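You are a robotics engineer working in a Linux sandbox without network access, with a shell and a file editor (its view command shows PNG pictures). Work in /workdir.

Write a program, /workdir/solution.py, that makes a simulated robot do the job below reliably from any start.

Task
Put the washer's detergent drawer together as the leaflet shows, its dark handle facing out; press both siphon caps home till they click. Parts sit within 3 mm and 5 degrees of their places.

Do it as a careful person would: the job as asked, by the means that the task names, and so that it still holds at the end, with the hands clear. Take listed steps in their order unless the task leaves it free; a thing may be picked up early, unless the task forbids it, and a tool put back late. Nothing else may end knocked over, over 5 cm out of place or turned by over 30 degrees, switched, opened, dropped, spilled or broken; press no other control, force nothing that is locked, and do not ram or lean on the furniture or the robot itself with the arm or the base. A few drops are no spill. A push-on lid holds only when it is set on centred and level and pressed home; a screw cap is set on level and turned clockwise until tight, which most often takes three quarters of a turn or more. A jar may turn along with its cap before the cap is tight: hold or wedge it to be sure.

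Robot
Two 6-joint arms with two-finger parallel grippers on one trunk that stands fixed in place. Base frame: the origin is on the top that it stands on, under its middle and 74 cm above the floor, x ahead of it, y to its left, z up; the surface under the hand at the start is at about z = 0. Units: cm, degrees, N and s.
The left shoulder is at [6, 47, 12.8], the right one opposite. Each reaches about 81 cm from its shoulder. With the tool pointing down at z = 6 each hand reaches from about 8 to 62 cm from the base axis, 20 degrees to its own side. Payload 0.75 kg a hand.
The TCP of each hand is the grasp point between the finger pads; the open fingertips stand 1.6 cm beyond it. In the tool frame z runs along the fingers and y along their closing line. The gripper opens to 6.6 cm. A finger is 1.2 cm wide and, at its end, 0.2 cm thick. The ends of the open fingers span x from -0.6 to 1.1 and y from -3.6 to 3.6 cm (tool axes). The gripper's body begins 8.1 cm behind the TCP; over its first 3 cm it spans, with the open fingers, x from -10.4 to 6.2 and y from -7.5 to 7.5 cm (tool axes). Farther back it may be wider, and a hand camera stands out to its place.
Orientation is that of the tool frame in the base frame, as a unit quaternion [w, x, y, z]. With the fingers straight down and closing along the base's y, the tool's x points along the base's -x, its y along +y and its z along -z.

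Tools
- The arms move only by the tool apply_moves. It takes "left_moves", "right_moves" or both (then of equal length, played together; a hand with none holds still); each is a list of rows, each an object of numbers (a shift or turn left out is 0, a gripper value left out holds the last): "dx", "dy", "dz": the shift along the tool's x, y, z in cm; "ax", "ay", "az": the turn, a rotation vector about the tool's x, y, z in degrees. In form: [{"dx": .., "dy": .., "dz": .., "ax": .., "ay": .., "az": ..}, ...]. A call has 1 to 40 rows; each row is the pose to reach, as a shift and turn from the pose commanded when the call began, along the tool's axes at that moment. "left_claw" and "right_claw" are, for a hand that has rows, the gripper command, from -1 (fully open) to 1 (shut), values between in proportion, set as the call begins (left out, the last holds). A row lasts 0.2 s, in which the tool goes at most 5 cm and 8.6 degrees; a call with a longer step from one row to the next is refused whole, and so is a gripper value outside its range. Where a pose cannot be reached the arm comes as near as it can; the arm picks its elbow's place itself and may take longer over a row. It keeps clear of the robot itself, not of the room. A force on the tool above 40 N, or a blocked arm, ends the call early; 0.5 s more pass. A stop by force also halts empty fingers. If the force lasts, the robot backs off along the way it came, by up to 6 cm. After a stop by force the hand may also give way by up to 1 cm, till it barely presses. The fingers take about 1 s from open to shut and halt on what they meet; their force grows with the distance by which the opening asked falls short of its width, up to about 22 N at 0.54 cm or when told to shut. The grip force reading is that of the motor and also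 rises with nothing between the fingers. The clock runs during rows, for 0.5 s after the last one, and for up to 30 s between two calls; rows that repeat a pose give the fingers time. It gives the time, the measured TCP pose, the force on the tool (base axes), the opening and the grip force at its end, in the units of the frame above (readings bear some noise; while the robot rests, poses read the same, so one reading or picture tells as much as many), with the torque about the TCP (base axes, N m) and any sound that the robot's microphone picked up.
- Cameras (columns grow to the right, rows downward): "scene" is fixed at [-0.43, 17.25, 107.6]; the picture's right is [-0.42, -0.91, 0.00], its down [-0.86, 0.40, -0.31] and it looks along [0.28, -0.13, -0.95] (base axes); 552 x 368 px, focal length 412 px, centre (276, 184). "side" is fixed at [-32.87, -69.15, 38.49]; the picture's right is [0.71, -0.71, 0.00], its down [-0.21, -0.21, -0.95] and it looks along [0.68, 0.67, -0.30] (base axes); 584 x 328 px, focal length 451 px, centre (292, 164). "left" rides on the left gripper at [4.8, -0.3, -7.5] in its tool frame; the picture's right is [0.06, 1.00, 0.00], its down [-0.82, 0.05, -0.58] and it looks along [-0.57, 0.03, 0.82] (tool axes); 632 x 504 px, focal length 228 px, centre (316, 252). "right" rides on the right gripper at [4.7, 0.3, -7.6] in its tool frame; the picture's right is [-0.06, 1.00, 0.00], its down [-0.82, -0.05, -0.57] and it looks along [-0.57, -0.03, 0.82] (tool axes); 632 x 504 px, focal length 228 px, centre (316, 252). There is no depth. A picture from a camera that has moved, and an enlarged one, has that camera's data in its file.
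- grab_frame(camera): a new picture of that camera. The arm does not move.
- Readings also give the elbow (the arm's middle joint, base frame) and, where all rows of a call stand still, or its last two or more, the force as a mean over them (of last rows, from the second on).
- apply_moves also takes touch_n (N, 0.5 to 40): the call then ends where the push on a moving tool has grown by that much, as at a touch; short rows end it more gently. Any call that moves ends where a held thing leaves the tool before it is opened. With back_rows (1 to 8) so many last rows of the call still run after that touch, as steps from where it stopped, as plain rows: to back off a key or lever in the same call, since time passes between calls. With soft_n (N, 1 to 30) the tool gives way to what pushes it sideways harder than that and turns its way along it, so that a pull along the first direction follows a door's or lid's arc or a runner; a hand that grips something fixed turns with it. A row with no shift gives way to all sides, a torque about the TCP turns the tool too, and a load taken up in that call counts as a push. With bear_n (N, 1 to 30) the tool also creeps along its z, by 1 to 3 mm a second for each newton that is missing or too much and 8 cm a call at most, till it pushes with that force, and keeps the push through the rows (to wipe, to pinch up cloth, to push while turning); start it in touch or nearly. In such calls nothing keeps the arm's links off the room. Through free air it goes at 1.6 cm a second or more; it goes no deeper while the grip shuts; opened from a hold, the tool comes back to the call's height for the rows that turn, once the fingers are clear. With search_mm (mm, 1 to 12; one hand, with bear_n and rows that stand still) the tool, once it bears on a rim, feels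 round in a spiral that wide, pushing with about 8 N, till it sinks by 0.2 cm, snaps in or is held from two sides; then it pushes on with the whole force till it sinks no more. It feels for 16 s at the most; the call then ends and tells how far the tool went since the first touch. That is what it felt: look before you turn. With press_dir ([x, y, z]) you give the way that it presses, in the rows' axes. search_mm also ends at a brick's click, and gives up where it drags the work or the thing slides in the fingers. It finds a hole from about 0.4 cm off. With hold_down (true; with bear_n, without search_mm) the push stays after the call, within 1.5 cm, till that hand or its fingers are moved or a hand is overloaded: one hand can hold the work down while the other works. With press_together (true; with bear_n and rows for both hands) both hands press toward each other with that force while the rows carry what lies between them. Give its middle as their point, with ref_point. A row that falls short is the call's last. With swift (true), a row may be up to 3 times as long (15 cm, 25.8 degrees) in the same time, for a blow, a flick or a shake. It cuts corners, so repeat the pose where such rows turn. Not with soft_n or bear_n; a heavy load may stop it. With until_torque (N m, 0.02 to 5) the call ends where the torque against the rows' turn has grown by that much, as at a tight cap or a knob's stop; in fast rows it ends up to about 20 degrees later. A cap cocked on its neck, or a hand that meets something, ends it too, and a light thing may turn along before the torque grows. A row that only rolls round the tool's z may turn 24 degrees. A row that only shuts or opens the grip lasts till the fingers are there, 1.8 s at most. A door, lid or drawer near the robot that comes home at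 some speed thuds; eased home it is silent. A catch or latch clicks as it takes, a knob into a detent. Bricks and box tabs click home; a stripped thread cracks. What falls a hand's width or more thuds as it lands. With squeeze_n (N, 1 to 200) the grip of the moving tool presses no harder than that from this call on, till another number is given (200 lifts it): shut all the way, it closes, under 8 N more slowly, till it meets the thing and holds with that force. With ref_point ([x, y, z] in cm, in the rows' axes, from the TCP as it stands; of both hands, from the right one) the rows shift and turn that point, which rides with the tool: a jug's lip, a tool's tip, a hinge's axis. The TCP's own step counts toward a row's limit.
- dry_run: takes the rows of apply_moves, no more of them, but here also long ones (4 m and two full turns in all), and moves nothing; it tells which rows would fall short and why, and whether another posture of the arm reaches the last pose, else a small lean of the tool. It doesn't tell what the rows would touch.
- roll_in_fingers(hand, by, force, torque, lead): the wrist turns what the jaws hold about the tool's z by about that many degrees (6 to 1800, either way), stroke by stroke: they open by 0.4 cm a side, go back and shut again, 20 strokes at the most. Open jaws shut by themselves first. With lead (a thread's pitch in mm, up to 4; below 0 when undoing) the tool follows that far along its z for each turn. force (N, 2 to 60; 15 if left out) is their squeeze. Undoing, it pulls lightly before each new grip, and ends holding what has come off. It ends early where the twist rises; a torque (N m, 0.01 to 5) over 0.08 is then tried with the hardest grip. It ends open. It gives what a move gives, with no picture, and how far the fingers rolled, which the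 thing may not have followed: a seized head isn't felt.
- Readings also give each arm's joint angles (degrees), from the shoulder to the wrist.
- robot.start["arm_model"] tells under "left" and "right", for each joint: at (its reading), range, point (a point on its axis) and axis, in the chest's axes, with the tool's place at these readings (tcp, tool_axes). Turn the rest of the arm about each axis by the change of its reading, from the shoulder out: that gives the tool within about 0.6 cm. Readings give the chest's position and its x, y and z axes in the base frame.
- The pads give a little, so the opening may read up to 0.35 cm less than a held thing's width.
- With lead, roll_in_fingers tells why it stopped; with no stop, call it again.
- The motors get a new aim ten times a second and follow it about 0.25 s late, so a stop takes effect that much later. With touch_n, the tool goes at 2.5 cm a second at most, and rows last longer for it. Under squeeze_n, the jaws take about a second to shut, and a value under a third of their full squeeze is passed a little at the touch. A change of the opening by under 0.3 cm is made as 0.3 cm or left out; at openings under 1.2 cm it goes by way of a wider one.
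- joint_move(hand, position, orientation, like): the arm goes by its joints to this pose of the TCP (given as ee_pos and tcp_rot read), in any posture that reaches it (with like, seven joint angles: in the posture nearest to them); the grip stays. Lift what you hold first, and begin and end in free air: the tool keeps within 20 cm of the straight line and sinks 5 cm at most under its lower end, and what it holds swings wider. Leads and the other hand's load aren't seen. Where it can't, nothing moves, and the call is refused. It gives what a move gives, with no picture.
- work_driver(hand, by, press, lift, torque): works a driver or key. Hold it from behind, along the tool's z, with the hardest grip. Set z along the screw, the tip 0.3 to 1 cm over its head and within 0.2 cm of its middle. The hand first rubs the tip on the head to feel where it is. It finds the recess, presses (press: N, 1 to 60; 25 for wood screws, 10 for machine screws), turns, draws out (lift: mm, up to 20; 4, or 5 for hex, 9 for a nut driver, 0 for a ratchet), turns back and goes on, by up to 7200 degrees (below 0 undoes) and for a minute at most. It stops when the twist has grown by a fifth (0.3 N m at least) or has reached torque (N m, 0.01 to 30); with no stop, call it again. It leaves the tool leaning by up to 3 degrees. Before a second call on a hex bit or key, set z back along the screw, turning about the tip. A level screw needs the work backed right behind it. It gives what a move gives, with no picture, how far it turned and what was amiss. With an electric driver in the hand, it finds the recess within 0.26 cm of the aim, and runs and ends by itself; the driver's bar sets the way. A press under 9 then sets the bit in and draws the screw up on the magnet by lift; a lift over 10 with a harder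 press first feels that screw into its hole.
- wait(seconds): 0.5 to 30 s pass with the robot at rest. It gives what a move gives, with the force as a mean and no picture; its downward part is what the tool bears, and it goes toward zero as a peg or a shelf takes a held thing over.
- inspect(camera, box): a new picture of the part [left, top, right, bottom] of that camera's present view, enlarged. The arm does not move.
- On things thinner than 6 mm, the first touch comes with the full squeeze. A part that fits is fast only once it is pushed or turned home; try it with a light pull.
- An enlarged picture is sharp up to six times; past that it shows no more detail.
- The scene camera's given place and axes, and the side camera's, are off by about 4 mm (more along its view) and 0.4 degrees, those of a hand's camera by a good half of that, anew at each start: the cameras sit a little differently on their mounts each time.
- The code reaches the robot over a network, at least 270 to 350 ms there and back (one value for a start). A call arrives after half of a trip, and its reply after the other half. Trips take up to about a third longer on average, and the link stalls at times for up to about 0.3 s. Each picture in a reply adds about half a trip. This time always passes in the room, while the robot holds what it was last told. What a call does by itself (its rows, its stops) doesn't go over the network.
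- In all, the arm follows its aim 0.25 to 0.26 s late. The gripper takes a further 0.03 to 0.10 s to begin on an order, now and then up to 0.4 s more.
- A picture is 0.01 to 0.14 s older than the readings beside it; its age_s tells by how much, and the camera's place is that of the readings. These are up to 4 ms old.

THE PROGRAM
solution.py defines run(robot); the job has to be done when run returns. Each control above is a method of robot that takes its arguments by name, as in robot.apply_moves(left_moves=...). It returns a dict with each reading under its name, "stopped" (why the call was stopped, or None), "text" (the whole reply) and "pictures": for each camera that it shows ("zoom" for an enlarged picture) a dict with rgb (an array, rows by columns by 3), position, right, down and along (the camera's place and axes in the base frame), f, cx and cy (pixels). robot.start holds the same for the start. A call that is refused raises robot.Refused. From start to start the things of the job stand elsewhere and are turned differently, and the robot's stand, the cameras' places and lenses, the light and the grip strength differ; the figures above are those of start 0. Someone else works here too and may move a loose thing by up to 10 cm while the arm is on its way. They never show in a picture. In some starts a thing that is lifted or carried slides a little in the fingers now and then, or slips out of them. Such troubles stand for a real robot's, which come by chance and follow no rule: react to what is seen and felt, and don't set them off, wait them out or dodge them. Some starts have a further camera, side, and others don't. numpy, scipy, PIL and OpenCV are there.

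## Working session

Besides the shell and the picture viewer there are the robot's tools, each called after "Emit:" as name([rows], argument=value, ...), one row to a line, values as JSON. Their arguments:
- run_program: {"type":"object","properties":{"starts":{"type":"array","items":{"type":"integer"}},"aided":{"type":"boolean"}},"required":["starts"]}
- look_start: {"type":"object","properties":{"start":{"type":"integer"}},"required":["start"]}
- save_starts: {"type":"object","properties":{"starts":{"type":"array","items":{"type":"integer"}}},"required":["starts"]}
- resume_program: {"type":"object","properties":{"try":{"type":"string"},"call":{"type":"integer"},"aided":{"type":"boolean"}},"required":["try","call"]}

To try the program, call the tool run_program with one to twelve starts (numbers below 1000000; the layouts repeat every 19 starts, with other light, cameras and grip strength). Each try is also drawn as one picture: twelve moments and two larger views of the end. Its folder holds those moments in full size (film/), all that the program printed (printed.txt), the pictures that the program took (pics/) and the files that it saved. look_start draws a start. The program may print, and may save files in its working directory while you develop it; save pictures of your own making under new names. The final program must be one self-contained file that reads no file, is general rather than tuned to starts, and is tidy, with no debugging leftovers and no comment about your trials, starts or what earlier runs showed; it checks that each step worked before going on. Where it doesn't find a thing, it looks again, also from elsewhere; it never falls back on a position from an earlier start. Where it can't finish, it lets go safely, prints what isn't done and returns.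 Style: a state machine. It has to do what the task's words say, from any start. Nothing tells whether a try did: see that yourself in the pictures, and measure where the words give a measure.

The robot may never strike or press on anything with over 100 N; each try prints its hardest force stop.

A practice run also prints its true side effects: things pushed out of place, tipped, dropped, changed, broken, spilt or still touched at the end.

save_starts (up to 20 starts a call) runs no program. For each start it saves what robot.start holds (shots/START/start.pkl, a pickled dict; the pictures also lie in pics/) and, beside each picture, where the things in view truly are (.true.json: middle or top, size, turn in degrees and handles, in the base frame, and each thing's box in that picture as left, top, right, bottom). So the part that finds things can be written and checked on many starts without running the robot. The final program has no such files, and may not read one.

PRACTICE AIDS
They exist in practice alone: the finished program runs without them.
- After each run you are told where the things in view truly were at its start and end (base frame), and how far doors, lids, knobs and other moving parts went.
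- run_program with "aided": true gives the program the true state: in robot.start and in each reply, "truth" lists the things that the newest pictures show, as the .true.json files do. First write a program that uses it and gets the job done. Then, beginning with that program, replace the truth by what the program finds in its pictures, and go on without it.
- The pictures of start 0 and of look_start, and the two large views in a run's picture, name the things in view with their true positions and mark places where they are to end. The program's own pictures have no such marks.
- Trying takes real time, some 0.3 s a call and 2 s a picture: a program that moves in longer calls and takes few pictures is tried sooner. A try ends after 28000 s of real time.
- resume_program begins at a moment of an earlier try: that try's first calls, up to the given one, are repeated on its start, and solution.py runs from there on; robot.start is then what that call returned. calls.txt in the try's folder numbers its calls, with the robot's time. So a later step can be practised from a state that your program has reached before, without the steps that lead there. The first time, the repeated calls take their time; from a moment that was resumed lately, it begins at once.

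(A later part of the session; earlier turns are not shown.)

```bash
cd /workdir && cat dev/p30_vision.py dev/p35_find.py
```

```text
# ----------------------------------------------------------------------------
# Seeing: shapes are fitted to the edges in pictures
# ----------------------------------------------------------------------------

def ramp(x, low, high):
    return np.clip((x - low) / (high - low), 0.0, 1.0)


def likeness(rgb, colour):
    """How much each pixel looks like a paint, from 0 to 1."""
    r, g, b = np.moveaxis(np.log(rgb + 8.0), -1, 0)
    if colour == "blue":
        return ramp(b - r, 0.14, 0.36) * ramp(b - g, 0.08, 0.24)
    if colour == "green":
        return ramp(g - r, 0.08, 0.26) * ramp(g - b, 0.12, 0.36)
    if colour == "yellow":
        return ramp(g - b, 0.5, 0.9) * ramp(r - g, 0.36, 0.24) * ramp(r - g, -0.1, -0.02)
    neutral = ramp(r - b, 0.54, 0.32) * ramp(r - b, -0.5, -0.3) * ramp(g - r, 0.25, 0.12)
    if colour == "white":
        return neutral * ramp(g, math.log(50), math.log(80))
    if colour == "grey":
        return neutral * ramp(g, math.log(28), math.log(40))
    if colour == "dark":
        return ramp(rgb.max(-1), 50, 30)
    return np.ones_like(r)


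def white_balance(rgb):
    """The gains that make the brightest things in a picture neutral."""
    pixels = rgb.reshape(-1, 3).astype(np.float32)
    brightness = pixels.sum(1)
    low, high = np.percentile(brightness, (94, 98))
    white = pixels[(brightness >= low) & (brightness <= high)].mean(0)
    return np.clip(white[1] / white, 0.8, 1.25)


def told_pose(picture):
    u, _, vt = np.linalg.svd(np.array([picture[k] for k in ("right", "down", "along")]).T)
    return pose(picture["position"], u @ vt)


class View:
    """A picture; `camera` is the node of the camera that took it."""

    def __init__(self, picture, camera=None, gains=1.0):
        self.rgb = picture["rgb"].astype(np.float32) * gains
        self.f, self.centre = picture["f"], np.array([picture["cx"], picture["cy"]]) - 0.5
        self.told = told_pose(picture)
        self.camera = camera or Node(self.told)
        self.size = np.array(self.rgb.shape[1::-1])
        self.soft = cv2.GaussianBlur(self.rgb, (0, 0), 0.7)
        self.blind = np.zeros(self.rgb.shape[:2], np.float32)

    def project(self, in_camera):
        return self.f * in_camera[..., :2] / np.maximum(in_camera[..., 2:], 0.5) + self.centre

    def pixels(self, points):
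        return self.project(carry(inv(self.camera.T), points))

    def rays(self, pixels):
        flat = (np.asarray(pixels, float) - self.centre) / self.f
        return np.concatenate([flat, np.ones_like(flat[..., :1])], -1) @ self.camera.T[:3, :3].T

    def on_level(self, pixels, z):
        """Where the rays through pixels cross the height z."""
        rays, eye = self.rays(pixels), self.camera.T[:3, 3]
        return eye + rays * (z - eye[2]) / np.minimum(rays[..., 2:], -1e-3)

    def sample(self, image, pixels, outside=0):
        grid = pixels.reshape(len(pixels), -1, 2).astype(np.float32)
        values = cv2.remap(image, grid, None, cv2.INTER_LINEAR, borderValue=(outside,) * 3)
        return values.reshape(pixels.shape[:-1] + image.shape[2:])

    def cover(self, clouds):
        """A mask of the outlines around clouds of points."""
        mask = np.zeros_like(self.blind)
        for points in clouds:
            c = carry(inv(self.camera.T), points)
            if c[:, 2].min() > 1.0:
                hull = cv2.convexHull(np.clip(self.project(c), -2e4, 2e4).round().astype(np.int32))
                cv2.fillConvexPoly(mask, hull, 1.0)
        return mask


class Edges:
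    """The edges of a part that a view should show, and where it shows such edges."""

    def __init__(self, view, part, others=()):
        self.view, self.part = view, part
        to_camera = inv(view.camera.T) @ part.T
        eye = inv(to_camera)[:3, 3]
        p, tangent, out, kind, colour = part.shape.outline(eye)
        c = carry(to_camera, p)
        u = view.project(c)
        along = view.project(carry(to_camera, p + 0.01 * tangent)) - u
        stretch = np.linalg.norm(along, axis=1) / 0.01 * c[:, 2] / view.f
        n = unit(along[:, ::-1] * (1, -1))
        n *= np.sign(((view.project(carry(to_camera, p + 0.01 * out)) - u) * n).sum(1))[:, None]
        keep = (c[:, 2] > 2) & (u > 3).all(1) & (u < view.size - 4).all(1) & (stretch > 0.25)
        keep &= part.shape.hit(eye, p) > 1 - 0.12 / np.maximum(c[:, 2], 1)
        for other in others:
            if other is not part:
                to_other = inv(other.T) @ part.T
                keep &= other.shape.hit(carry(to_other, eye), carry(to_other, p)) > 1
        self.p, self.u, self.n, self.kind, self.colour = (v[keep] for v in (p, u, n, kind, colour))
        self.scale = view.f / c[keep, 2]
        beyond = view.rays(self.u + self.n * np.maximum(2.5, 0.08 * self.scale)[:, None]) @ part.T[:3, :3]
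        self.alone = np.isinf(part.shape.hit(eye, eye + beyond)) & (self.kind == 0)

    def search(self, reach, most=4):
        """Look `reach` pixels to each side of every point and keep the best few edges."""
        if not len(self.p):
            self.found, self.weight = np.zeros((2, 0, most))
            return self
        view, pad = self.view, 3
        s = np.arange(-math.ceil(reach) - pad, math.ceil(reach) + pad + 1.0)
        line = self.u[:, None] + s[None, :, None] * self.n[:, None]
        side = self.n[:, None, ::-1] * (1, -1)
        rgb = sum(view.sample(view.soft, line + k * side) for k in (-1.5, 0, 1.5)) / 3
        hidden = view.sample(view.blind, line, outside=1) > 0.05
        hidden |= view.sample(np.zeros_like(view.blind), line, outside=1) > 0.05
        slope = np.gradient(rgb, axis=1)
        fall = -slope.mean(2)
        inner, outer = np.roll(rgb, 2, 1), np.roll(rgb, -2, 1)
        inside, outside = np.zeros((2,) + fall.shape)
        for colour in set(self.colour):
            rows = self.colour == colour
            inside[rows], outside[rows] = likeness(inner[rows], colour), likeness(outer[rows], colour)
        strength = np.sqrt((slope ** 2).mean(2))
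        white, line_mark = (self.colour == "white")[:, None], (self.colour == "line")[:, None]
        plain = white | (self.colour == "grey")[:, None]
        crease, alone = (self.kind == 1)[:, None], self.alone[:, None]
        fits = np.where(crease, fall > 0, 1.0) * inside
        fits = np.where(white & ~crease, np.maximum((fall > 0) * np.maximum(inside, 0.35), alone * (1 - outside) * inside), fits)
        fits = np.where(~plain & (alone | (self.kind == 2)[:, None]), np.clip(2 * (inside - outside), 0, 1), fits)
        fits = np.where(line_mark, (fall < 0) * likeness(outer, "white"), fits)
        left, right = np.roll(strength, 1, 1), np.roll(strength, -1, 1)
        peak = (strength >= left) & (strength > right) & ~(hidden | np.roll(hidden, 2, 1) | np.roll(hidden, -2, 1))
        contrast = strength / (rgb.mean(2) + 40)
        weight = peak * fits * ramp(contrast, 0.006, 0.05)
        weight[:, :pad] = weight[:, -pad:] = 0
        offset = s + 0.5 * (left - right) / np.minimum(left - 2 * strength + right, -1e-6)
        best = np.argsort(-weight * (1 + contrast), axis=1)[:, :most]
        self.found, self.weight = np.take_along_axis(offset, best, 1), np.take_along_axis(weight, best, 1)
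        self.open = ~hidden[:, len(s) // 2 - 2:len(s) // 2 + 3].any(1)
        return self

    def misfit(self):
        """For the present poses: pixels to each edge found, and their slopes for part and camera."""
        to_camera = inv(self.view.camera.T) @ self.part.T
        c = carry(to_camera, self.p)
        moved = ((self.view.project(c) - self.u) * self.n).sum(1)
        g = np.c_[self.n, -(self.n * c[:, :2]).sum(1) / c[:, 2]] * (self.view.f / c[:, 2:])
        h = g @ to_camera[:3, :3]
        return self.found - moved[:, None], np.c_[h, np.cross(self.p, h)], -np.c_[g, np.cross(c, g)]

    def sharpness(self):
        """The spread, in pixels, of well-fitted edges."""
        return np.hypot(0.6, 0.02 * self.scale)

    def support(self):
        """How many of the points that can be seen lie on an edge, and how many can be seen."""
        if not len(self.p):
            return 0.0, 0
        near = np.abs(self.misfit()[0]) < 2 * self.sharpness()[:, None]
        return float((np.minimum(2 * self.weight, 1) * near).max(1)[self.open].sum()), int(self.open.sum())


class Tie:
    """What is known beforehand of a node's pose, in the frame of `base` if there is one."""

    def __init__(self, node, cm, degrees, T=None, base=None):
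        self.node, self.base = node, base
        self.T = T if T is not None else node.T.copy() if base is None else inv(base.T) @ node.T
        self.sigma = np.r_[np.broadcast_to(cm, 3), np.radians(np.broadcast_to(degrees, 3))]


def relax(edges, ties, nodes, spread, rounds=3):
    """Move the nodes so that the edges fit; returns the covariance of their poses."""
    slot = {id(node): slice(6 * i, 6 * i + 6) for i, node in enumerate(nodes)}

    def add(blocks, wanted, weight):
        J = np.zeros((len(wanted), len(b)))
        for node, part in blocks:
            if id(node) in slot:
                J[:, slot[id(node)]] = part
        H[:] += J.T @ (J * weight[:, None])
        b[:] += J.T @ (wanted * weight)

    for _ in range(rounds):
        H, b = 1e-6 * np.eye(6 * len(nodes)), np.zeros(6 * len(nodes))
        for e in edges:
            if len(e.p):
                miss, by_part, by_camera = e.misfit()
                sigma = np.maximum(spread, e.sharpness())
                share = e.weight * np.exp(-0.5 * (miss / sigma[:, None]) ** 2)
                total = share.sum(1)
                wanted = (share * miss).sum(1) / np.maximum(total, 1e-9)
                weight = 0.25 * total / (total + 0.2) / sigma ** 2
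                add([(e.part, by_part), (e.view.camera, by_camera)], wanted, weight)
        for tie in ties:
            now = tie.node.T if tie.base is None else inv(tie.base.T) @ tie.node.T
            blocks = [(tie.node, np.eye(6)), (tie.base, -adjoint(inv(now)))]
            add(blocks, -to_twist(inv(tie.T) @ now), tie.sigma ** -2.0)
        step = np.linalg.solve(H, b)
        for node in nodes:
            node.T = node.T @ from_twist(step[slot[id(node)]])
    return np.linalg.inv(H)


def fit(pairs, ties, others=(), reach=8.0):
    """Fit the tied nodes to (view, part) pairs, from `reach` pixels off down to a fraction of one."""
    nodes = list({id(tie.node): tie.node for tie in ties}.values())
    while True:
        edges = [Edges(view, part, others).search(max(reach, 4)) for view, part in pairs]
        for spread in (reach / 2, reach / 3, reach / 4):
            covariance = relax(edges, ties, nodes, spread)
        if reach <= 3:
            return edges, covariance
        reach = max(3, reach / 2.5)


# ----------------------------------------------------------------------------
# Finding a thing that rests on the table
# ----------------------------------------------------------------------------

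TABLE = np.array([[-12.0, -60.0], [75.0, 62.0]])


@functools.lru_cache(maxsize=None)
def probes(thing):
    """For a thing at rest: points within it, and pairs of points beside it of which one always shows what is behind."""
    shape, rng = thing.shape, np.random.default_rng(0)
    sizes = np.sort(shape.boxes[:, 1] - shape.boxes[:, 0])
    areas = sizes[:, 1] * sizes[:, 2]
    boxes = shape.boxes[rng.choice(len(areas), 300, p=areas / areas.sum())]
    spread = rng.uniform(0.1, 0.9, (300, 3)) if shape.rods else rng.beta(0.35, 0.35, (300, 3))
    inner = carry(thing.rest, boxes[:, 0] + (boxes[:, 1] - boxes[:, 0]) * spread)
    upright = int(np.argmax(np.abs(thing.rest[2, :3]) / np.ptp(shape.bounds, axis=0)))
    pairs = []
    for along, across in itertools.permutations([i for i in range(3) if i != upright]):
        low, high = shape.bounds[:, along]
        for t, side in itertools.product(np.linspace(0.05, 0.95, 3 + int((high - low) / 3)), (0, 1)):
            pair = shape.bounds.copy()
            pair[:, along], pair[:, across] = low + t * (high - low), shape.bounds[side, across] + (1.4 * side - 0.7)
            pairs.append(pair)
    # Higher up, a wall may be behind the thing.
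    pairs = carry(thing.rest, pairs)
    return inner[inner[:, 2] < 11][:100], pairs[pairs[:, 0, 2] < 11]


def resting(thing, place):
    """The pose of a thing at (x, y, yaw)."""
    return shift(*place[:2]) @ turn("z", place[2]) @ thing.rest


def place_of(thing, T):
    level = T @ inv(thing.rest)
    return np.r_[level[:2, 3], yaw_of(level)]


class Silhouette:
    """Rates places (x, y, yaw) of a thing by how well its paint fills its outline in a view."""

    def __init__(self, view, thing, others):
        self.view, self.thing = view, thing
        clouds = [carry(other.T, other.shape.corners) for other in others if other is not thing]
        self.unsure = np.maximum(view.blind, view.cover(clouds)) > 0
        self.paint = likeness(view.soft, thing.shape.colour).astype(np.float32)
        self.inner = np.where(self.unsure, np.float32(0.5), self.paint)
        self.outer = np.where(self.unsure, np.float32(0.25), self.paint)

    def _values(self, image, outside, places, points):
        c, s = np.cos(np.radians(places[:, 2:])), np.sin(np.radians(places[:, 2:]))
        x, y, z = points.reshape(-1, 3).T
        moved = np.stack([places[:, :1] + c * x - s * y, places[:, 1:2] + s * x + c * y, 0 * c + z], -1)
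        return self.view.sample(image, self.view.pixels(moved), outside).reshape(len(places), *points.shape[:-1])

    def rate(self, places):
        inner, pairs = probes(self.thing)
        return np.concatenate([self._values(self.inner, 0.5, some, inner).mean(1)
                               - self._values(self.outer, 0.25, some, pairs).min(2).mean(1)
                               for some in np.array_split(places, 1 + len(places) // 4000)])

    def guesses(self, count=3):
        """The poses that rate best, from different spots."""
        inner, rng = probes(self.thing)[0], np.random.default_rng(0)
        middle, radius = inner.mean(0), np.ptp(inner[:, :2], axis=0).max() / 2
        cell = float(np.clip(np.ptp(inner[:, :2], axis=0).min() / 8, 0.5, 2.0))
        seeds = self.view.on_level(np.argwhere((self.paint > 0.4) & ~self.unsure)[:, ::-1], middle[2])[:, :2]
        seeds = np.unique(np.round(seeds[((seeds > TABLE[0]) & (seeds < TABLE[1])).all(1)] / cell), axis=0) * cell
        if not len(seeds):
            return []
        step = min(15.0, math.degrees(1.5 * cell / radius))
        places = np.concatenate([np.c_[seeds - carry(turn("z", yaw), middle)[:2], np.full(len(seeds), yaw)]
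                                 for yaw in np.arange(*self.thing.yaws, step)])
        rates, found = self.rate(places), []
        for _ in range(count):
            best = places[rates.argmax()]
            rates[np.linalg.norm(places[:, :2] - best[:2], axis=1) < 3.0] = -1
            for spread in (1.0, 0.7, 0.5, 0.3, 0.15):
                near = np.r_[[best], best + spread * rng.normal(size=(200, 3)) * (cell, cell, step)]
                best = near[self.rate(near).argmax()]
            found.append((self.rate(best[None])[0], resting(self.thing, best)))
        return [T for rate, T in sorted(found, key=lambda item: -item[0]) if rate > 0.35]


def table_tie(thing, cm=2.0, degrees=15.0):
    """The tie of a thing that rests on the table: it can slide and turn, but hardly tilt."""
    upright = np.abs(thing.T[2, :3]) > 0.8
    return Tie(thing, np.where(upright, 0.03, cm), np.where(upright, degrees, 0.3))


def share(edges):
    """How much of the edges that can be seen fits, from 0 to 1; a few points count for little."""
    fitting, seen = np.sum([e.support() for e in edges], 0)
    return fitting / (seen + 6)


def best_fit(pairs, starts, make_ties, others, reach, enough=1.0):
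    """Fit from each start, a list of (node, pose), till a share is `enough`; keeps the best and returns its share."""
    results = []
    for start in starts:
        for node, T in start:
            node.T = T
        ties = make_ties()
        edges, covariance = fit(pairs, ties, others, reach)
        results.append((share(edges), covariance, [(tie.node, tie.node.T) for tie in ties]))
        if results[-1][0] > enough:
            break
    quality, covariance, poses = max(results, key=lambda result: result[0])
    for node, T in poses:
        node.T = T
    return quality, covariance


def facing(view, part, others):
    """1 if the part lies the way round it is thought to, -1 if the other way, and 0 if the view does not tell."""
    for sign, T in ((1, part.T), (-1, part.T @ part.face.backward)):
        eye = view.camera.T[:3, 3]
        if unit(carry(inv(T), eye) - part.face.spots.mean(0)) @ part.face.normal < 0.35:
            continue
        levels = []
        for points in (carry(T, part.face.spots), carry(T, part.face.ground)):
            pixels = view.pixels(points)[None]
            seen = (view.sample(view.blind, pixels, outside=1)[0] < 0.05) & in_sight(eye, points, others, part)
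            levels.append(np.median(view.sample(view.soft, pixels)[0].max(1)[seen]) if seen.mean() > 0.4 else np.nan)
        ratio = levels[0] / levels[1]
        return sign if ratio < 0.62 else -sign if ratio > 0.8 else 0
    return 0


def in_sight(eye, points, things, but=None):
    """Which points no thing hides from an eye."""
    seen = np.ones(len(points), bool)
    for thing in things:
        if thing is not but:
            seen &= thing.shape.hit(carry(inv(thing.T), eye), carry(inv(thing.T), points)) > 1
    return seen
```

```bash
cd /workdir && cat dev/p40_room.py dev/p45_hand.py
```

```text
# ----------------------------------------------------------------------------
# Keeping clear: the arms are balls (x, y, z, radius), the room is boxes
# ----------------------------------------------------------------------------

# A finger's sections: z, half of the spread along x, y beyond the opening, radius.
FINGER = np.array([[1.35, 0.38, 0.08, 0.24], [0.6, 0.55, 0.28, 0.34], [-0.3, 0.75, 0.5, 0.5], [-1.6, 1.05, 0.95, 0.75],
                   [-3.2, 1.4, 1.4, 1.05], [-5.2, 2.0, 1.65, 1.25], [-7.0, 1.3, 1.65, 1.5]])
FINGER_BALLS = 4 * len(FINGER)
PALM = np.array([[x, y, -9.2, 2.4] for x in (-1.0, 1.0) for y in (-6.2, -3.1, 0, 3.1, 6.2)]
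                + [[4.7, 0, -8.3, 2.0], [-8.5, -0.8, -12.2, 3.5], [-8.5, 0.8, -12.2, 3.5], [-4.5, 0, -12.5, 2.6],
                   [0, 0, -13, 3.8]])
HAND_BALLS = FINGER_BALLS + len(PALM)
WRIST = np.array([[0, 0, -16.5, 4.0], [0, 0, -20, 4.6]])
LOWER_LINK = np.array([[0, 0, z, r] for z, r in ((0, 5.5), (5, 4.5), (10, 4.2), (15, 4.0), (20, 4.6), (25, 4.6))])
UPPER_LINK = np.array([[0, 0, z, 4.8] for z in (14, 20, 26, 30)])
FURNITURE = np.array([block(-50, 150, 66, 80, -10, 150), slab(0, 0, 11, 11, 0, 4.5), block(-50, 2.5, -3, 3, 0, 120)]
                     + [slab(6, y, size, size, 0, top) for y in (-47, 47) for size, top in ((19, 2.5), (12, 8))])


def moved_balls(T, balls):
    return np.c_[carry(T, balls[:, :3]), balls[:, 3]]


@functools.lru_cache(maxsize=64)
def tool_balls(opening):
    fingers = [[sx * x, sy * (y + opening / 2), z, r] for sy in (-1, 1) for z, x, y, r in FINGER for sx in (-1, 1)]
    return np.r_[fingers, PALM, WRIST]


def arm_balls(links, opening):
    """The fingers, the rest of the hand, the wrist and the two links, in that order."""
    base, elbow, _, tool = links
    return np.r_[moved_balls(tool, tool_balls(round(opening, 1))), moved_balls(elbow, LOWER_LINK),
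                 moved_balls(base, UPPER_LINK)]


def part_balls(shape, T):
    """Points all over a shape's bounding box."""
    ticks = [np.linspace(lo, hi, 2 + int((hi - lo) / 2.5)) for lo, hi in shape.bounds.T]
    return moved_balls(T, np.array([[*p, 0.0] for p in itertools.product(*ticks)]))


def ball_gap(some, others):
    return float((cdist(some[:, :3], others[:, :3]) - some[:, 3:] - others[:, 3]).min(initial=np.inf))


class Room:
    """What an arm has to keep clear of: (pose, boxes) groups, and the balls of the other arm."""

    def __init__(self, groups, balls=np.zeros((0, 4))):
        self.groups, self.balls = list(groups), balls
        frames = np.array([inv(T @ pose(box.mean(0)))[:3] for T, boxes in self.groups for box in boxes])
        self.axes, self.origins = frames[:, :, :3].reshape(-1, 3).T, frames[:, :, 3].reshape(-1)
        self.halves = np.array([(box[1] - box[0]) / 2 for _, boxes in self.groups for box in boxes])

    def plus(self, shape, T):
        return Room(self.groups + [(T, shape.boxes)], self.balls)

    def gap(self, balls, table=True):
        """The least distance of these balls from anything."""
        out = np.abs(balls[:, :3] @ self.axes + self.origins).reshape(len(balls), -1, 3) - self.halves
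        distance = np.sqrt((np.maximum(out, 0) ** 2).sum(2)) + np.minimum(out.max(2), 0)
        least = min((distance.min(1) - balls[:, 3]).min(), ball_gap(balls, self.balls) - 1.0)
        return min(least, (balls[:, 2] - balls[:, 3]).min()) if table else least

    def clearance(self, links, opening, load=None):
        """The least gap of an arm, with the balls of its load in the tool's frame, from the room and itself."""
        balls = arm_balls(links, opening)
        if load is not None:
            balls = np.r_[moved_balls(links[3], load), balls]
        rest = len(WRIST) + len(LOWER_LINK) + len(UPPER_LINK)
        own = ball_gap(balls[:-rest - 1], balls[len(WRIST) - rest:-len(UPPER_LINK) - 1])
        own = min(own, ball_gap(balls[:-rest], balls[-len(UPPER_LINK):]))
        return min(self.gap(balls), own + 2.0)
# ----------------------------------------------------------------------------
# Moving an arm
# ----------------------------------------------------------------------------

class Trouble(Exception):
    """A step has not worked."""


class Link:
    """The robot and its latest readings."""

    def __init__(self, robot):
        self.robot, self.reply = robot, robot.start

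    def act(self, control, **arguments):
        self.reply = getattr(self.robot, control)(**arguments)
        return self.reply

    def picture(self, camera, box=None):
        if box is None:
            return self.robot.grab_frame(camera=camera)["pictures"][camera]
        return self.robot.inspect(camera=camera, box=box)["pictures"]["zoom"]


class Hand:
    """An arm with soft joints, which is steered by its joint readings.

    Friction holds each joint back, so the command has to lead it; `lead` keeps
    track of by how much, for either direction. `drift` is the calibration's
    remaining error near the present pose, as last seen by the hand's camera.
    """

    SLACK = np.array([0.2, 0.9, 0.4, 0.2, 0.22, 0.2])
    STIFFNESS = np.array([43.0, 265.0, 227.0, 10.0, 37.0, 10.0])
    TIPS = np.array([[0, 0, FINGERTIP], [3.0, 0, FINGERTIP], [-3.0, 0, FINGERTIP]])

    def __init__(self, link, side):
        self.link, self.side = link, side
        self.calibration = Calibration(side, inv(self.reading()) @ told_pose(link.reply["pictures"][side]))
        self.aim, self.lead = self.joints(), np.array([-self.SLACK, self.SLACK])
        self.drift = np.eye(4)
        self.load, self.grip = None, None

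    def reading(self):
        w, x, y, z = self.link.reply[f"{self.side}_tcp_rot"]
        return pose(self.link.reply[f"{self.side}_ee_pos"], Rotation.from_quat([x, y, z, w]).as_matrix())

    def joints(self):
        q = joints_for(self.side, self.reading())
        return np.delete(self.link.reply[f"{self.side}_joint angles"], 2) if q is None else q

    def opening(self):
        return self.link.reply[f"{self.side}_opening"]

    def links(self, q=None):
        return [self.drift @ T for T in self.calibration.links(self.joints() if q is None else q)]

    def tool(self):
        return self.links()[3]

    def camera(self):
        return self.tool() @ self.calibration.mount()

    def balls(self):
        return arm_balls(self.links(), self.opening())

    def load_balls(self):
        return None if self.load is None else part_balls(self.load.shape, inv(self.grip))

    def solve(self, T, spare=0.0):
        """The readings that put the tool at T with `spare` degrees left in every joint, or None."""
        q = self.calibration.readings_for(inv(self.drift) @ T)
        return q if q is not None and headroom(q) >= spare else None

    def send(self, aims, pace=1.0, rests=0, **options):
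        """Lead the joints through these commands, at a fraction of the top speed."""
        path, last = [], self.aim
        for aim in aims:
            count = math.ceil(max(1e-6, np.abs(aim - last) @ LEVERS / (6.0 * pace)))
            while True:
                leg = [last + (aim - last) * k / count for k in range(count + 1)]
                steps = [gap(a, b) for a, b in itertools.pairwise(chain(self.side, q)[3] for q in leg)]
                if (np.max(steps, 0) <= np.array([4.5, 8.0]) * pace).all():
                    break
                count += 1
            path, last = path + leg[1:], aim
        path += [last] * rests
        for first in range(0, len(path), 40):
            self._send_rows(path[first:first + 40], options)

    def _send_rows(self, path, options):
        back = inv(chain(self.side, self.aim)[3])
        twists = [to_twist(back @ chain(self.side, q)[3]) for q in path]
        rows = [dict(zip(("dx", "dy", "dz", "ax", "ay", "az"), map(float, np.r_[v[:3], np.degrees(v[3:])])))
                for v in twists]
        reply = self.link.act("apply_moves", **{f"{self.side}_moves": rows}, **options)
        self.aim = path[-1]
        if self.load is not None:
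            self.load.T = self.tool() @ inv(self.grip)
        amiss = reply["stopped"] or next((key for key in reply if key.startswith(f"{self.side} hand")), None)
        if amiss:
            self.resume()
            raise Trouble(f"the {self.side} arm was stopped: {amiss}")

    def resume(self):
        """After a stop the robot holds the pose that it reads."""
        self.aim = self.joints()

    def travel(self, route):
        """Go through free air by these joint readings."""
        self.drift = np.eye(4)
        legs = itertools.pairwise([self.joints()] + route)
        aims = [to + self._lead_for(to - since) for since, to in legs]
        self.send(aims, pace=0.85 if self.load is None else 0.6, rests=1)
        self.lead += np.clip(route[-1] - self.joints(), -1.0, 1.0) * 0.7

    def _lead_for(self, way):
        return np.where(way > 0, self.lead[1], self.lead[0])

    def step(self, T, learn=True, pace=0.5, fine=0.04):
        """One straight move toward T. Joints that would move the tool by under `fine` cm stay put."""
        now, start = self.joints(), self.tool()
        twist = to_twist(inv(start) @ T)
        count = math.ceil(max(1e-6, np.linalg.norm(twist[:3]) / 1.5, np.linalg.norm(twist[3:]) / 0.1))
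        line = [self.solve(start @ from_twist(twist * k / count), -3) for k in range(1, count + 1)]
        if any(q is None for q in line):
            raise Trouble(f"the {self.side} arm cannot reach its aim")
        middle, half = self.lead.mean(0), (self.lead[1] - self.lead[0]) / 4
        held = now + np.clip(self.aim - now, middle - half, middle + half)
        way = line[-1] - now
        moving = np.abs(way) * LEVERS > fine * np.array([1.3, 2, 1.5, 1, 1, 1])
        self.send([np.where(moving, q + self._lead_for(way), held) for q in line], pace)
        if learn:
            self._learn_lead(moving, np.sign(way), self.joints() - now, line[-1] - self.joints())

    def _learn_lead(self, moving, sign, moved, short):
        change = np.where(moved * sign > 0.05, 0.6 * short, sign * np.clip(np.abs(short), 0.1, 0.5))
        for j in np.flatnonzero(moving):
            used = int(sign[j] > 0)
            self.lead[used, j] += np.clip(change[j], -0.6, 0.6)
            width = np.clip(self.lead[1, j] - self.lead[0, j], 0.7 * self.SLACK[j], 3.5 * self.SLACK[j])
            self.lead[1 - used, j] = self.lead[used, j] - sign[j] * width

    def miss(self, T, points=TIPS):
        """How far points of the tool's frame are from where T would put them: sideways, and upward."""
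        off = carry(self.tool(), points) - carry(T, points)
        return np.linalg.norm(off[:, :2], axis=1).max(), off[:, 2].mean()

    def settle(self, T, within, points=TIPS, tries=6):
        """Step toward T till the points are `within` cm of their places sideways, and nearly so in height."""
        for _ in range(tries):
            aside, above = self.miss(T, points)
            if aside <= within and abs(above) <= max(within, 0.2):
                break
            self.step(T)
        return self.miss(T, points)[0]

    def push(self, force):
        """Press with the fingertips, by bending the soft joints as that force (N) would."""
        q = self.joints()
        tip = lambda joints: carry(self.links(joints)[3], self.TIPS[0]) / 100
        torque = np.array([(tip(q + nudge) - tip(q)) @ force / math.radians(0.01) for nudge in 0.01 * np.eye(6)])
        lead = self.lead.mean(0) + (self.lead[1] - self.lead[0]) / 2 * np.clip(torque / self.STIFFNESS * 200, -1, 1)
        self.send([q + lead + np.degrees(torque / self.STIFFNESS)], pace=0.15, rests=1)

    def open(self, width):
        self.load = self.grip = None
        self.send([], rests=1, **{f"{self.side}_claw": max(-1.0, 1 - 2 * width / FULL_OPENING)})

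    def shut(self):
        self.send([], rests=2, **{f"{self.side}_claw": 1.0})
```

```bash
cd /workdir && cat dev/p50_plan.py dev/p60_world.py
```

```text
# ----------------------------------------------------------------------------
# Planning: ways through free air, grips, and places to look from
# ----------------------------------------------------------------------------

MARGIN = 2.0
STAND_OFF = 6.0
PAST_FINGERS = unit((-0.2, 0, 1))
Move = collections.namedtuple("Move", "cost thing hand grip start end purpose")


def plan_route(hand, room, goal, rng, margin=MARGIN):
    """Joint readings that lead the arm to `goal` clear of the room, or None."""
    start, opening, load = hand.joints(), hand.opening(), hand.load_balls()

    def clearance(q):
        return room.clearance(hand.calibration.links(q), opening, load)

    ends = [(q, clearance(q)) for q in (start, goal)]
    if ends[1][1] < 0:
        return None

    def is_free(q):
        need = min([margin] + [c + 0.15 * np.abs(q - end) @ LEVERS for end, c in ends])
        return clearance(q) >= need - 0.3

    def passable(route):
        points = [a + (b - a) * t for a, b in itertools.pairwise([start] + route)
                  for t in np.linspace(0, 1, 2 + int(np.abs(b - a) @ LEVERS / 2.5))]
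        return all(is_free(points[i]) for i in rng.permutation(len(points)))

    if passable([goal]):
        return [goal]
    for spread in np.linspace(3, 40, 400):
        swerves = spread * (rng.normal(size=(2, 6)) * (0.4, 0.3, 0.6, 0.5, 0.5, 1.0) - (0, 0.9, 0, 0, 0, 0))
        route = [np.clip(q, JOINT_LOW + 3, JOINT_HIGH - 3) for q in np.array([start, goal]) + swerves] + [goal]
        if passable(route):
            return next(r for r in (route[1:], route[::2], route) if passable(r))
    return None


def strain(hand, room, T, opening, least=0.1):
    """How awkward a tool pose is for a hand; infinite where it cannot be taken."""
    q = hand.calibration.readings_for(T)
    if q is None or headroom(q) < 1.5 or q[2] < JOINT_LOW[2] + 6:
        return math.inf
    if room.clearance(hand.calibration.links(q), opening) < least:
        return math.inf
    return float(ramp(headroom(q), 8, 2) + ramp(q[2], 50, 26) + ramp(q[4], 35, 14))


def stood_off(T, distance=STAND_OFF):
    return T @ shift(z=-distance)


def viewpoints(hand, room, middle, rng, fault, distances=(19, 28), leans=(0, 60), margin=MARGIN):
    """Joint readings, best first, for the hand's camera to look at a point; `fault(q, eye)` rates them."""
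    lens, found = hand.calibration.mount()[:3, 3], []
    for _ in range(1500):
        attitude = tool_down(rng.uniform(0, 360), rng.uniform(*leans)) @ turn("z", rng.uniform(0, 360))
        T = pose(middle) @ attitude @ pose(-rng.uniform(*distances) * PAST_FINGERS - lens)
        cost = strain(hand, room, T, FULL_OPENING, margin)
        if cost < math.inf:
            q = hand.calibration.readings_for(T)
            found.append((cost + fault(q, carry(T, lens)) + abs(q[3]) / 150 + abs(q[5]) / 300, q))
    return [q for cost, q in sorted(found, key=lambda item: item[0])[:8] if cost < math.inf]


def hidden_share(eye, points, things, balls):
    """How many of the points these things and balls hide from an eye, from 0 to 1."""
    way = points - eye
    t = np.clip((balls[:, :3] - eye) @ way.T / (way ** 2).sum(1), 0, 1)
    passing = np.linalg.norm(eye + t[..., None] * way - balls[:, None, :3], axis=2) - balls[:, 3:]
    return 1 - (in_sight(eye, points, things) & (passing > 0.3).all(0)).mean()


def grip_strain(hand, room, T, opening, rise):
    """The strain of coming to a tool pose, and of rising from it with a load."""
    if T[2, 2] > -0.45 or abs(T[2, 1]) > 0.3:
        return math.inf
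    cost = (angle_between(T[:3, 2], -UP) / 40) ** 2 + 12 * abs(T[2, 1])
    for weight, place, least in ((1, T, 0.1), (0.3, stood_off(T), 0.6), (0.3, shift(z=rise) @ T, 0.1)):
        cost += weight * strain(hand, room, place, opening, least)
        if cost == math.inf:
            break
    return cost


def swivelled(thing, T, angle):
    middle = carry(T, thing.shape.middle)
    return pose(middle) @ turn("z", angle) @ pose(-middle) @ T


def holds(hands, room, thing, T, among=None, swivels=(0,), rise=3.0, letting_go=False):
    """For each (hand, grip) that suits a thing at T: the cost, and the thing's like pose for that grip."""
    room, found = room.plus(thing.shape, T), {}
    likes = [(abs(angle) / 10, swivelled(thing, T, angle) @ twin) for angle in swivels for twin in thing.twins]
    for hand, grip in itertools.product(hands, thing.grips) if among is None else among:
        opening = grip.loose if letting_go else grip.wide
        costs = [extra + grip_strain(hand, room, like @ grip.T, opening, rise) for extra, like in likes]
        if min(costs) < math.inf:
            found[hand, grip] = min(costs), likes[int(np.argmin(costs))][1]
    return found


def seat_holds(hands, room, part, drawer_pose):
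    """The holds with which a part can be set into the drawer."""
    seat = shift(z=part.let_go) @ drawer_pose @ part.seat
    found = holds(hands, room, part, seat, rise=part.entry + 1.5 - part.let_go, letting_go=True)
    return {key: (cost, shift(z=-part.let_go) @ T) for key, (cost, T) in found.items()}


def least_cost(found):
    return min((cost for cost, _ in found.values()), default=math.inf)


def cheapest(moves):
    return min((move for move in moves if move), key=lambda move: move.cost, default=None)


def best_move(thing, picks, places, purpose):
    return cheapest(Move(picks[key][0] + places[key][0], thing, *key, picks[key][1], places[key][1], purpose)
                    for key in picks if key in places)


def plan_parking(hands, room, part, picks, seats, rng, keep_off=None):
    """A move of a part to a free spot from which it can go on into its seat, if `seats` has any."""
    moves = []
    for _ in range(2000):
        place = shift(rng.uniform(12, 52), rng.uniform(-38, 38)) @ turn("z", rng.uniform(0, 360)) @ part.rest
        balls = part_balls(part.shape, place)
        if room.gap(balls, table=False) < 3.0 or (keep_off is not None and ball_gap(balls, keep_off) < 12):
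            continue
        onward = best_move(part, holds(hands, room, part, place, seats), seats, "seat")
        first = (onward or not seats) and best_move(part, picks, holds(hands, room, part, place, picks), "park")
        if first:
            way = np.linalg.norm(place[:3, 3] - part.T[:3, 3])
            moves.append(first._replace(cost=first.cost + (onward.cost if onward else 0) + 1.5 + way / 40))
        if len(moves) == 15:
            break
    return cheapest(moves)


def plan_shove(world, parts, rng):
    """A slide of the drawer, short if it can be, after which these parts can be set in."""
    drawer = world.drawer
    inside = [part for part in world.parts if part.seated]
    room = world.room(drawer, *inside)
    picks = holds(world.hands, world.room(drawer), drawer, drawer.T, rise=0)
    floor = min(1.0, room.gap(part_balls(drawer.shape, drawer.T), table=False))
    moves = []
    for count in range(600):
        far = 1.0 if count < 300 else 2.5
        heading, distance, angle = rng.uniform(0, 360), rng.uniform(0, 4.2 * far), rng.uniform(-26, 26) * far
        step = distance * turn("z", heading)[:3, 0]
        way = [pose(t * step) @ swivelled(drawer, drawer.T, t * angle) for t in (0.33, 0.66, 1)]
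        if any(room.gap(part_balls(drawer.shape, T), table=False) < floor for T in way):
            continue
        after = room
        for part in inside:
            after = after.plus(part.shape, way[-1] @ part.seat)
        cost = sum(least_cost(seat_holds(world.hands, after.plus(drawer.shape, way[-1]), part, way[-1])) for part in parts)
        move = cost < math.inf and best_move(drawer, picks, holds(world.hands, after, drawer, way[-1], picks, rise=0), "shove")
        if move:
            moves.append(move._replace(cost=0.5 * move.cost + cost))
        if len(moves) == 15 or (moves and count == 299):
            break
    return cheapest(moves)


def plan_move(world, part, rng):
    """The next move on the way to seating a part, or None if there is none."""
    hands, room = world.hands, world.room(part)
    seats = seat_holds(hands, room, part, world.drawer.T)
    if not seats:
        return plan_shove(world, [p for p in world.parts if not p.seated and p.let_go == 0] or [part], rng)
    picks = holds(hands, room, part, part.T, swivels=part.swivels)
    best = best_move(part, picks, seats, "seat")
    if best and best.cost < least_cost(seats) + 3.0:
        return best
    if picks:
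        return cheapest([best, plan_parking(hands, room, part, picks, seats, rng)])
    for other in world.parts:
        if other is not part and not other.seated and other.T is not None:
            if holds(hands, world.room(part, other), part, part.T, swivels=part.swivels):
                room = world.room(other)
                picks = holds(hands, room, other, other.T, swivels=other.swivels)
                seats = seat_holds(hands, room, other, world.drawer.T)
                return plan_parking(hands, room, other, picks, seats, rng, part_balls(part.shape, part.T))
    return None
# ----------------------------------------------------------------------------
# What is known of the table, and the looks that keep it up to date
# ----------------------------------------------------------------------------

GOOD_FIT = 0.62


def globe(middle, radius):
    """Points that span a ball."""
    return middle + radius * np.r_[np.eye(3), -np.eye(3), unit(list(itertools.product((-1, 1), repeat=3)))]


class World:
    """The hands, and the things where they were last seen."""

    def __init__(self, robot):
        self.link = Link(robot)
        self.hands = [Hand(self.link, side) for side in SIDE]
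        self.drawer, self.leaflet, self.holder, self.parts = make_drawer(), make_leaflet(), make_holder(), make_parts()
        self.things = [self.leaflet, self.drawer, self.holder] + self.parts
        self.gate = next(part for part in self.parts if part.name == "gate")
        self.lenses = {name: View(picture) for name, picture in robot.start["pictures"].items()}
        self.gains = {"scene": white_balance(self.lenses["scene"].rgb)}

    def other(self, hand):
        return next(other for other in self.hands if other is not hand)

    def known(self, *but):
        return [thing for thing in self.things if thing.T is not None and thing not in but]

    def room(self, *but, beside=None):
        """The room without these things and what the hands hold; with the other arm, if it is for the hand `beside`."""
        held = [hand.load for hand in self.hands]
        groups = [(np.eye(4), FURNITURE)] + [(thing.T, thing.shape.boxes) for thing in self.known(*but, *held)]
        if self.leaflet.T is not None:
            groups.append((self.leaflet.T @ inv(self.leaflet.rest), [block(-21, 21, LEAFLET_DEPTH - 4, 40, 0, 26)]))
            wall = self.leaflet.T[0, 3] + LEAFLET_DEPTH
            groups.append((np.eye(4), [block(wall, wall + 20, -99, 99, -9, 150)]))
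        if beside is None:
            return Room(groups)
        other = self.other(beside)
        if other.load is not None:
            groups.append((other.load.T, other.load.shape.boxes))
        return Room(groups, other.balls())

    def view(self, hand=None, around=None):
        """A picture from a hand's camera or else the scene's, enlarged around these points if any are given."""
        name = hand.side if hand else "scene"
        lens, box = self.lenses[name], None
        if around is not None:
            c = carry(inv(hand.camera() if hand else lens.told), around)
            u = np.clip(lens.project(c), 0, lens.size)
            part = max((np.ptp(u, axis=0) / lens.size).max(), 1 / 6, lens.f / max(c[:, 2].mean(), 1.0) / 40)
            if part < 0.9:
                corner = np.clip((u.min(0) + u.max(0) - part * lens.size) / 2, 0, (1 - part) * lens.size)
                box = [int(round(v)) for v in (*corner, *(corner + part * lens.size))]
        picture = self.link.picture(name, box)
        view = View(picture, Node(hand.camera()) if hand else None, self.gains.get(name, 1.0))
        view.blind = self._arms_in(view, hand)
        return view

    def _arms_in(self, view, own):
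        """Where the arms hide the table. The fingers' outline is taken from their dark paint."""
        arms, fingers = np.zeros((2,) + view.blind.shape, np.float32)
        for hand in self.hands:
            balls = moved_balls(inv(view.camera.T), hand.balls()[:FINGER_BALLS if hand is own else None])
            for index, (x, y, z, r) in enumerate(balls):
                if z > r + 1:
                    u, size = view.project(np.array([x, y, z])), view.f * (r + 0.6) * math.sqrt(x * x + y * y + z * z) / z ** 2
                    cv2.circle(fingers if index < FINGER_BALLS else arms, (int(u[0]), int(u[1])), int(size), 1.0, -1)
        dark = cv2.morphologyEx((likeness(view.soft, "dark") > 0.6).astype(np.float32), cv2.MORPH_OPEN, np.ones((3, 3)))
        return np.maximum(arms, fingers * cv2.dilate(dark, np.ones((5, 5))))

    def put(self, thing, T):
        """Note a thing's pose. What is seated in the drawer, and the holder of the plates, move along."""
        if thing is self.drawer:
            for part in self.parts:
                if part.seated:
                    part.T = T @ part.T_in_drawer
        if thing is self.gate and not thing.lifted:
            self.holder.T = None if T is None else T @ inv(thing.rest)
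        thing.T = T

    def confirm(self, thing, T, hand=None, doubtful=True):
        """Look closely at whether a thing rests near T, and if so keep its exact pose."""
        was = thing.T
        view = self.view(hand, globe(carry(T, thing.shape.middle), thing.radius + 1.5))
        reach = (0.6 + thing.radius / 20) * view.f / np.linalg.norm(T[:3, 3] - view.camera.T[:3, 3])
        for attempt in range(2):
            self.put(thing, T)
            starts = [[(thing, T @ move)] for move in [np.eye(4), *(thing.lookalikes if doubtful else ())]]
            quality, _ = best_fit([(view, thing)], starts, lambda: [table_tie(thing)], self.known(), reach)
            if quality > (GOOD_FIT if attempt else 0.8):
                self.put(thing, thing.T)
                return True
            T = thing.T if quality > GOOD_FIT or not doubtful else next(iter(self.guesses(thing, view)), T)
        self.put(thing, was)
        return False

    def guesses(self, thing, view):
        inside = [part for part in self.parts if part.seated and thing is self.drawer]
        return Silhouette(view, thing, self.known(self.holder, *inside)).guesses()

    def seek(self, thing, view, hand=None):
        """Look for a thing anywhere in a view."""
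        guesses = self.guesses(thing, view)
        if thing is self.leaflet and guesses:
            thing.T = guesses[0]
            return True
        thing.examined = False
        return any(self.confirm(thing, T, hand) for T in guesses)

    def scene_views(self, whole, near, radius):
        """Ever more trouble to find a thing: near where it was, in the whole picture, and bit by bit."""
        if near is not None:
            yield self.view(around=globe(near, radius + 8))
        yield whole
        for x, y in itertools.product((28, 8, 48), (22, -22, 0, -42, 42)):
            yield self.view(around=globe(np.array([x, y, 2.0]), 15))

    def survey(self, wanted=()):
        """Check with the scene camera where everything is, `wanted` things closely. Returns what it cannot find."""
        view = self.view()
        loose = [part for part in self.parts if not part.seated and all(hand.load is not part for hand in self.hands)]
        lost = {}
        for thing in [self.drawer, self.leaflet] + sorted(loose, key=lambda part: (part.shape.colour == "grey", -part.radius)):
            if thing.T is None:
                lost[thing] = None
            elif thing is not self.leaflet:
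                rate = Silhouette(view, thing, self.known(self.holder)).rate(place_of(thing, thing.T)[None])[0]
                if (thing in wanted or rate < 0.2) and not self.confirm(thing, thing.T, doubtful=False):
                    lost[thing] = thing.middle()
        for thing in lost:
            if thing is not self.drawer:
                self.put(thing, None)
        missing = []
        for thing, near in lost.items():
            if thing.shape.colour == "grey" and self.holder.T is not None:
                near = self.holder.middle()
            if not any(self.seek(thing, some) for some in self.scene_views(view, near, thing.radius)):
                missing.append(thing)
        return missing
```

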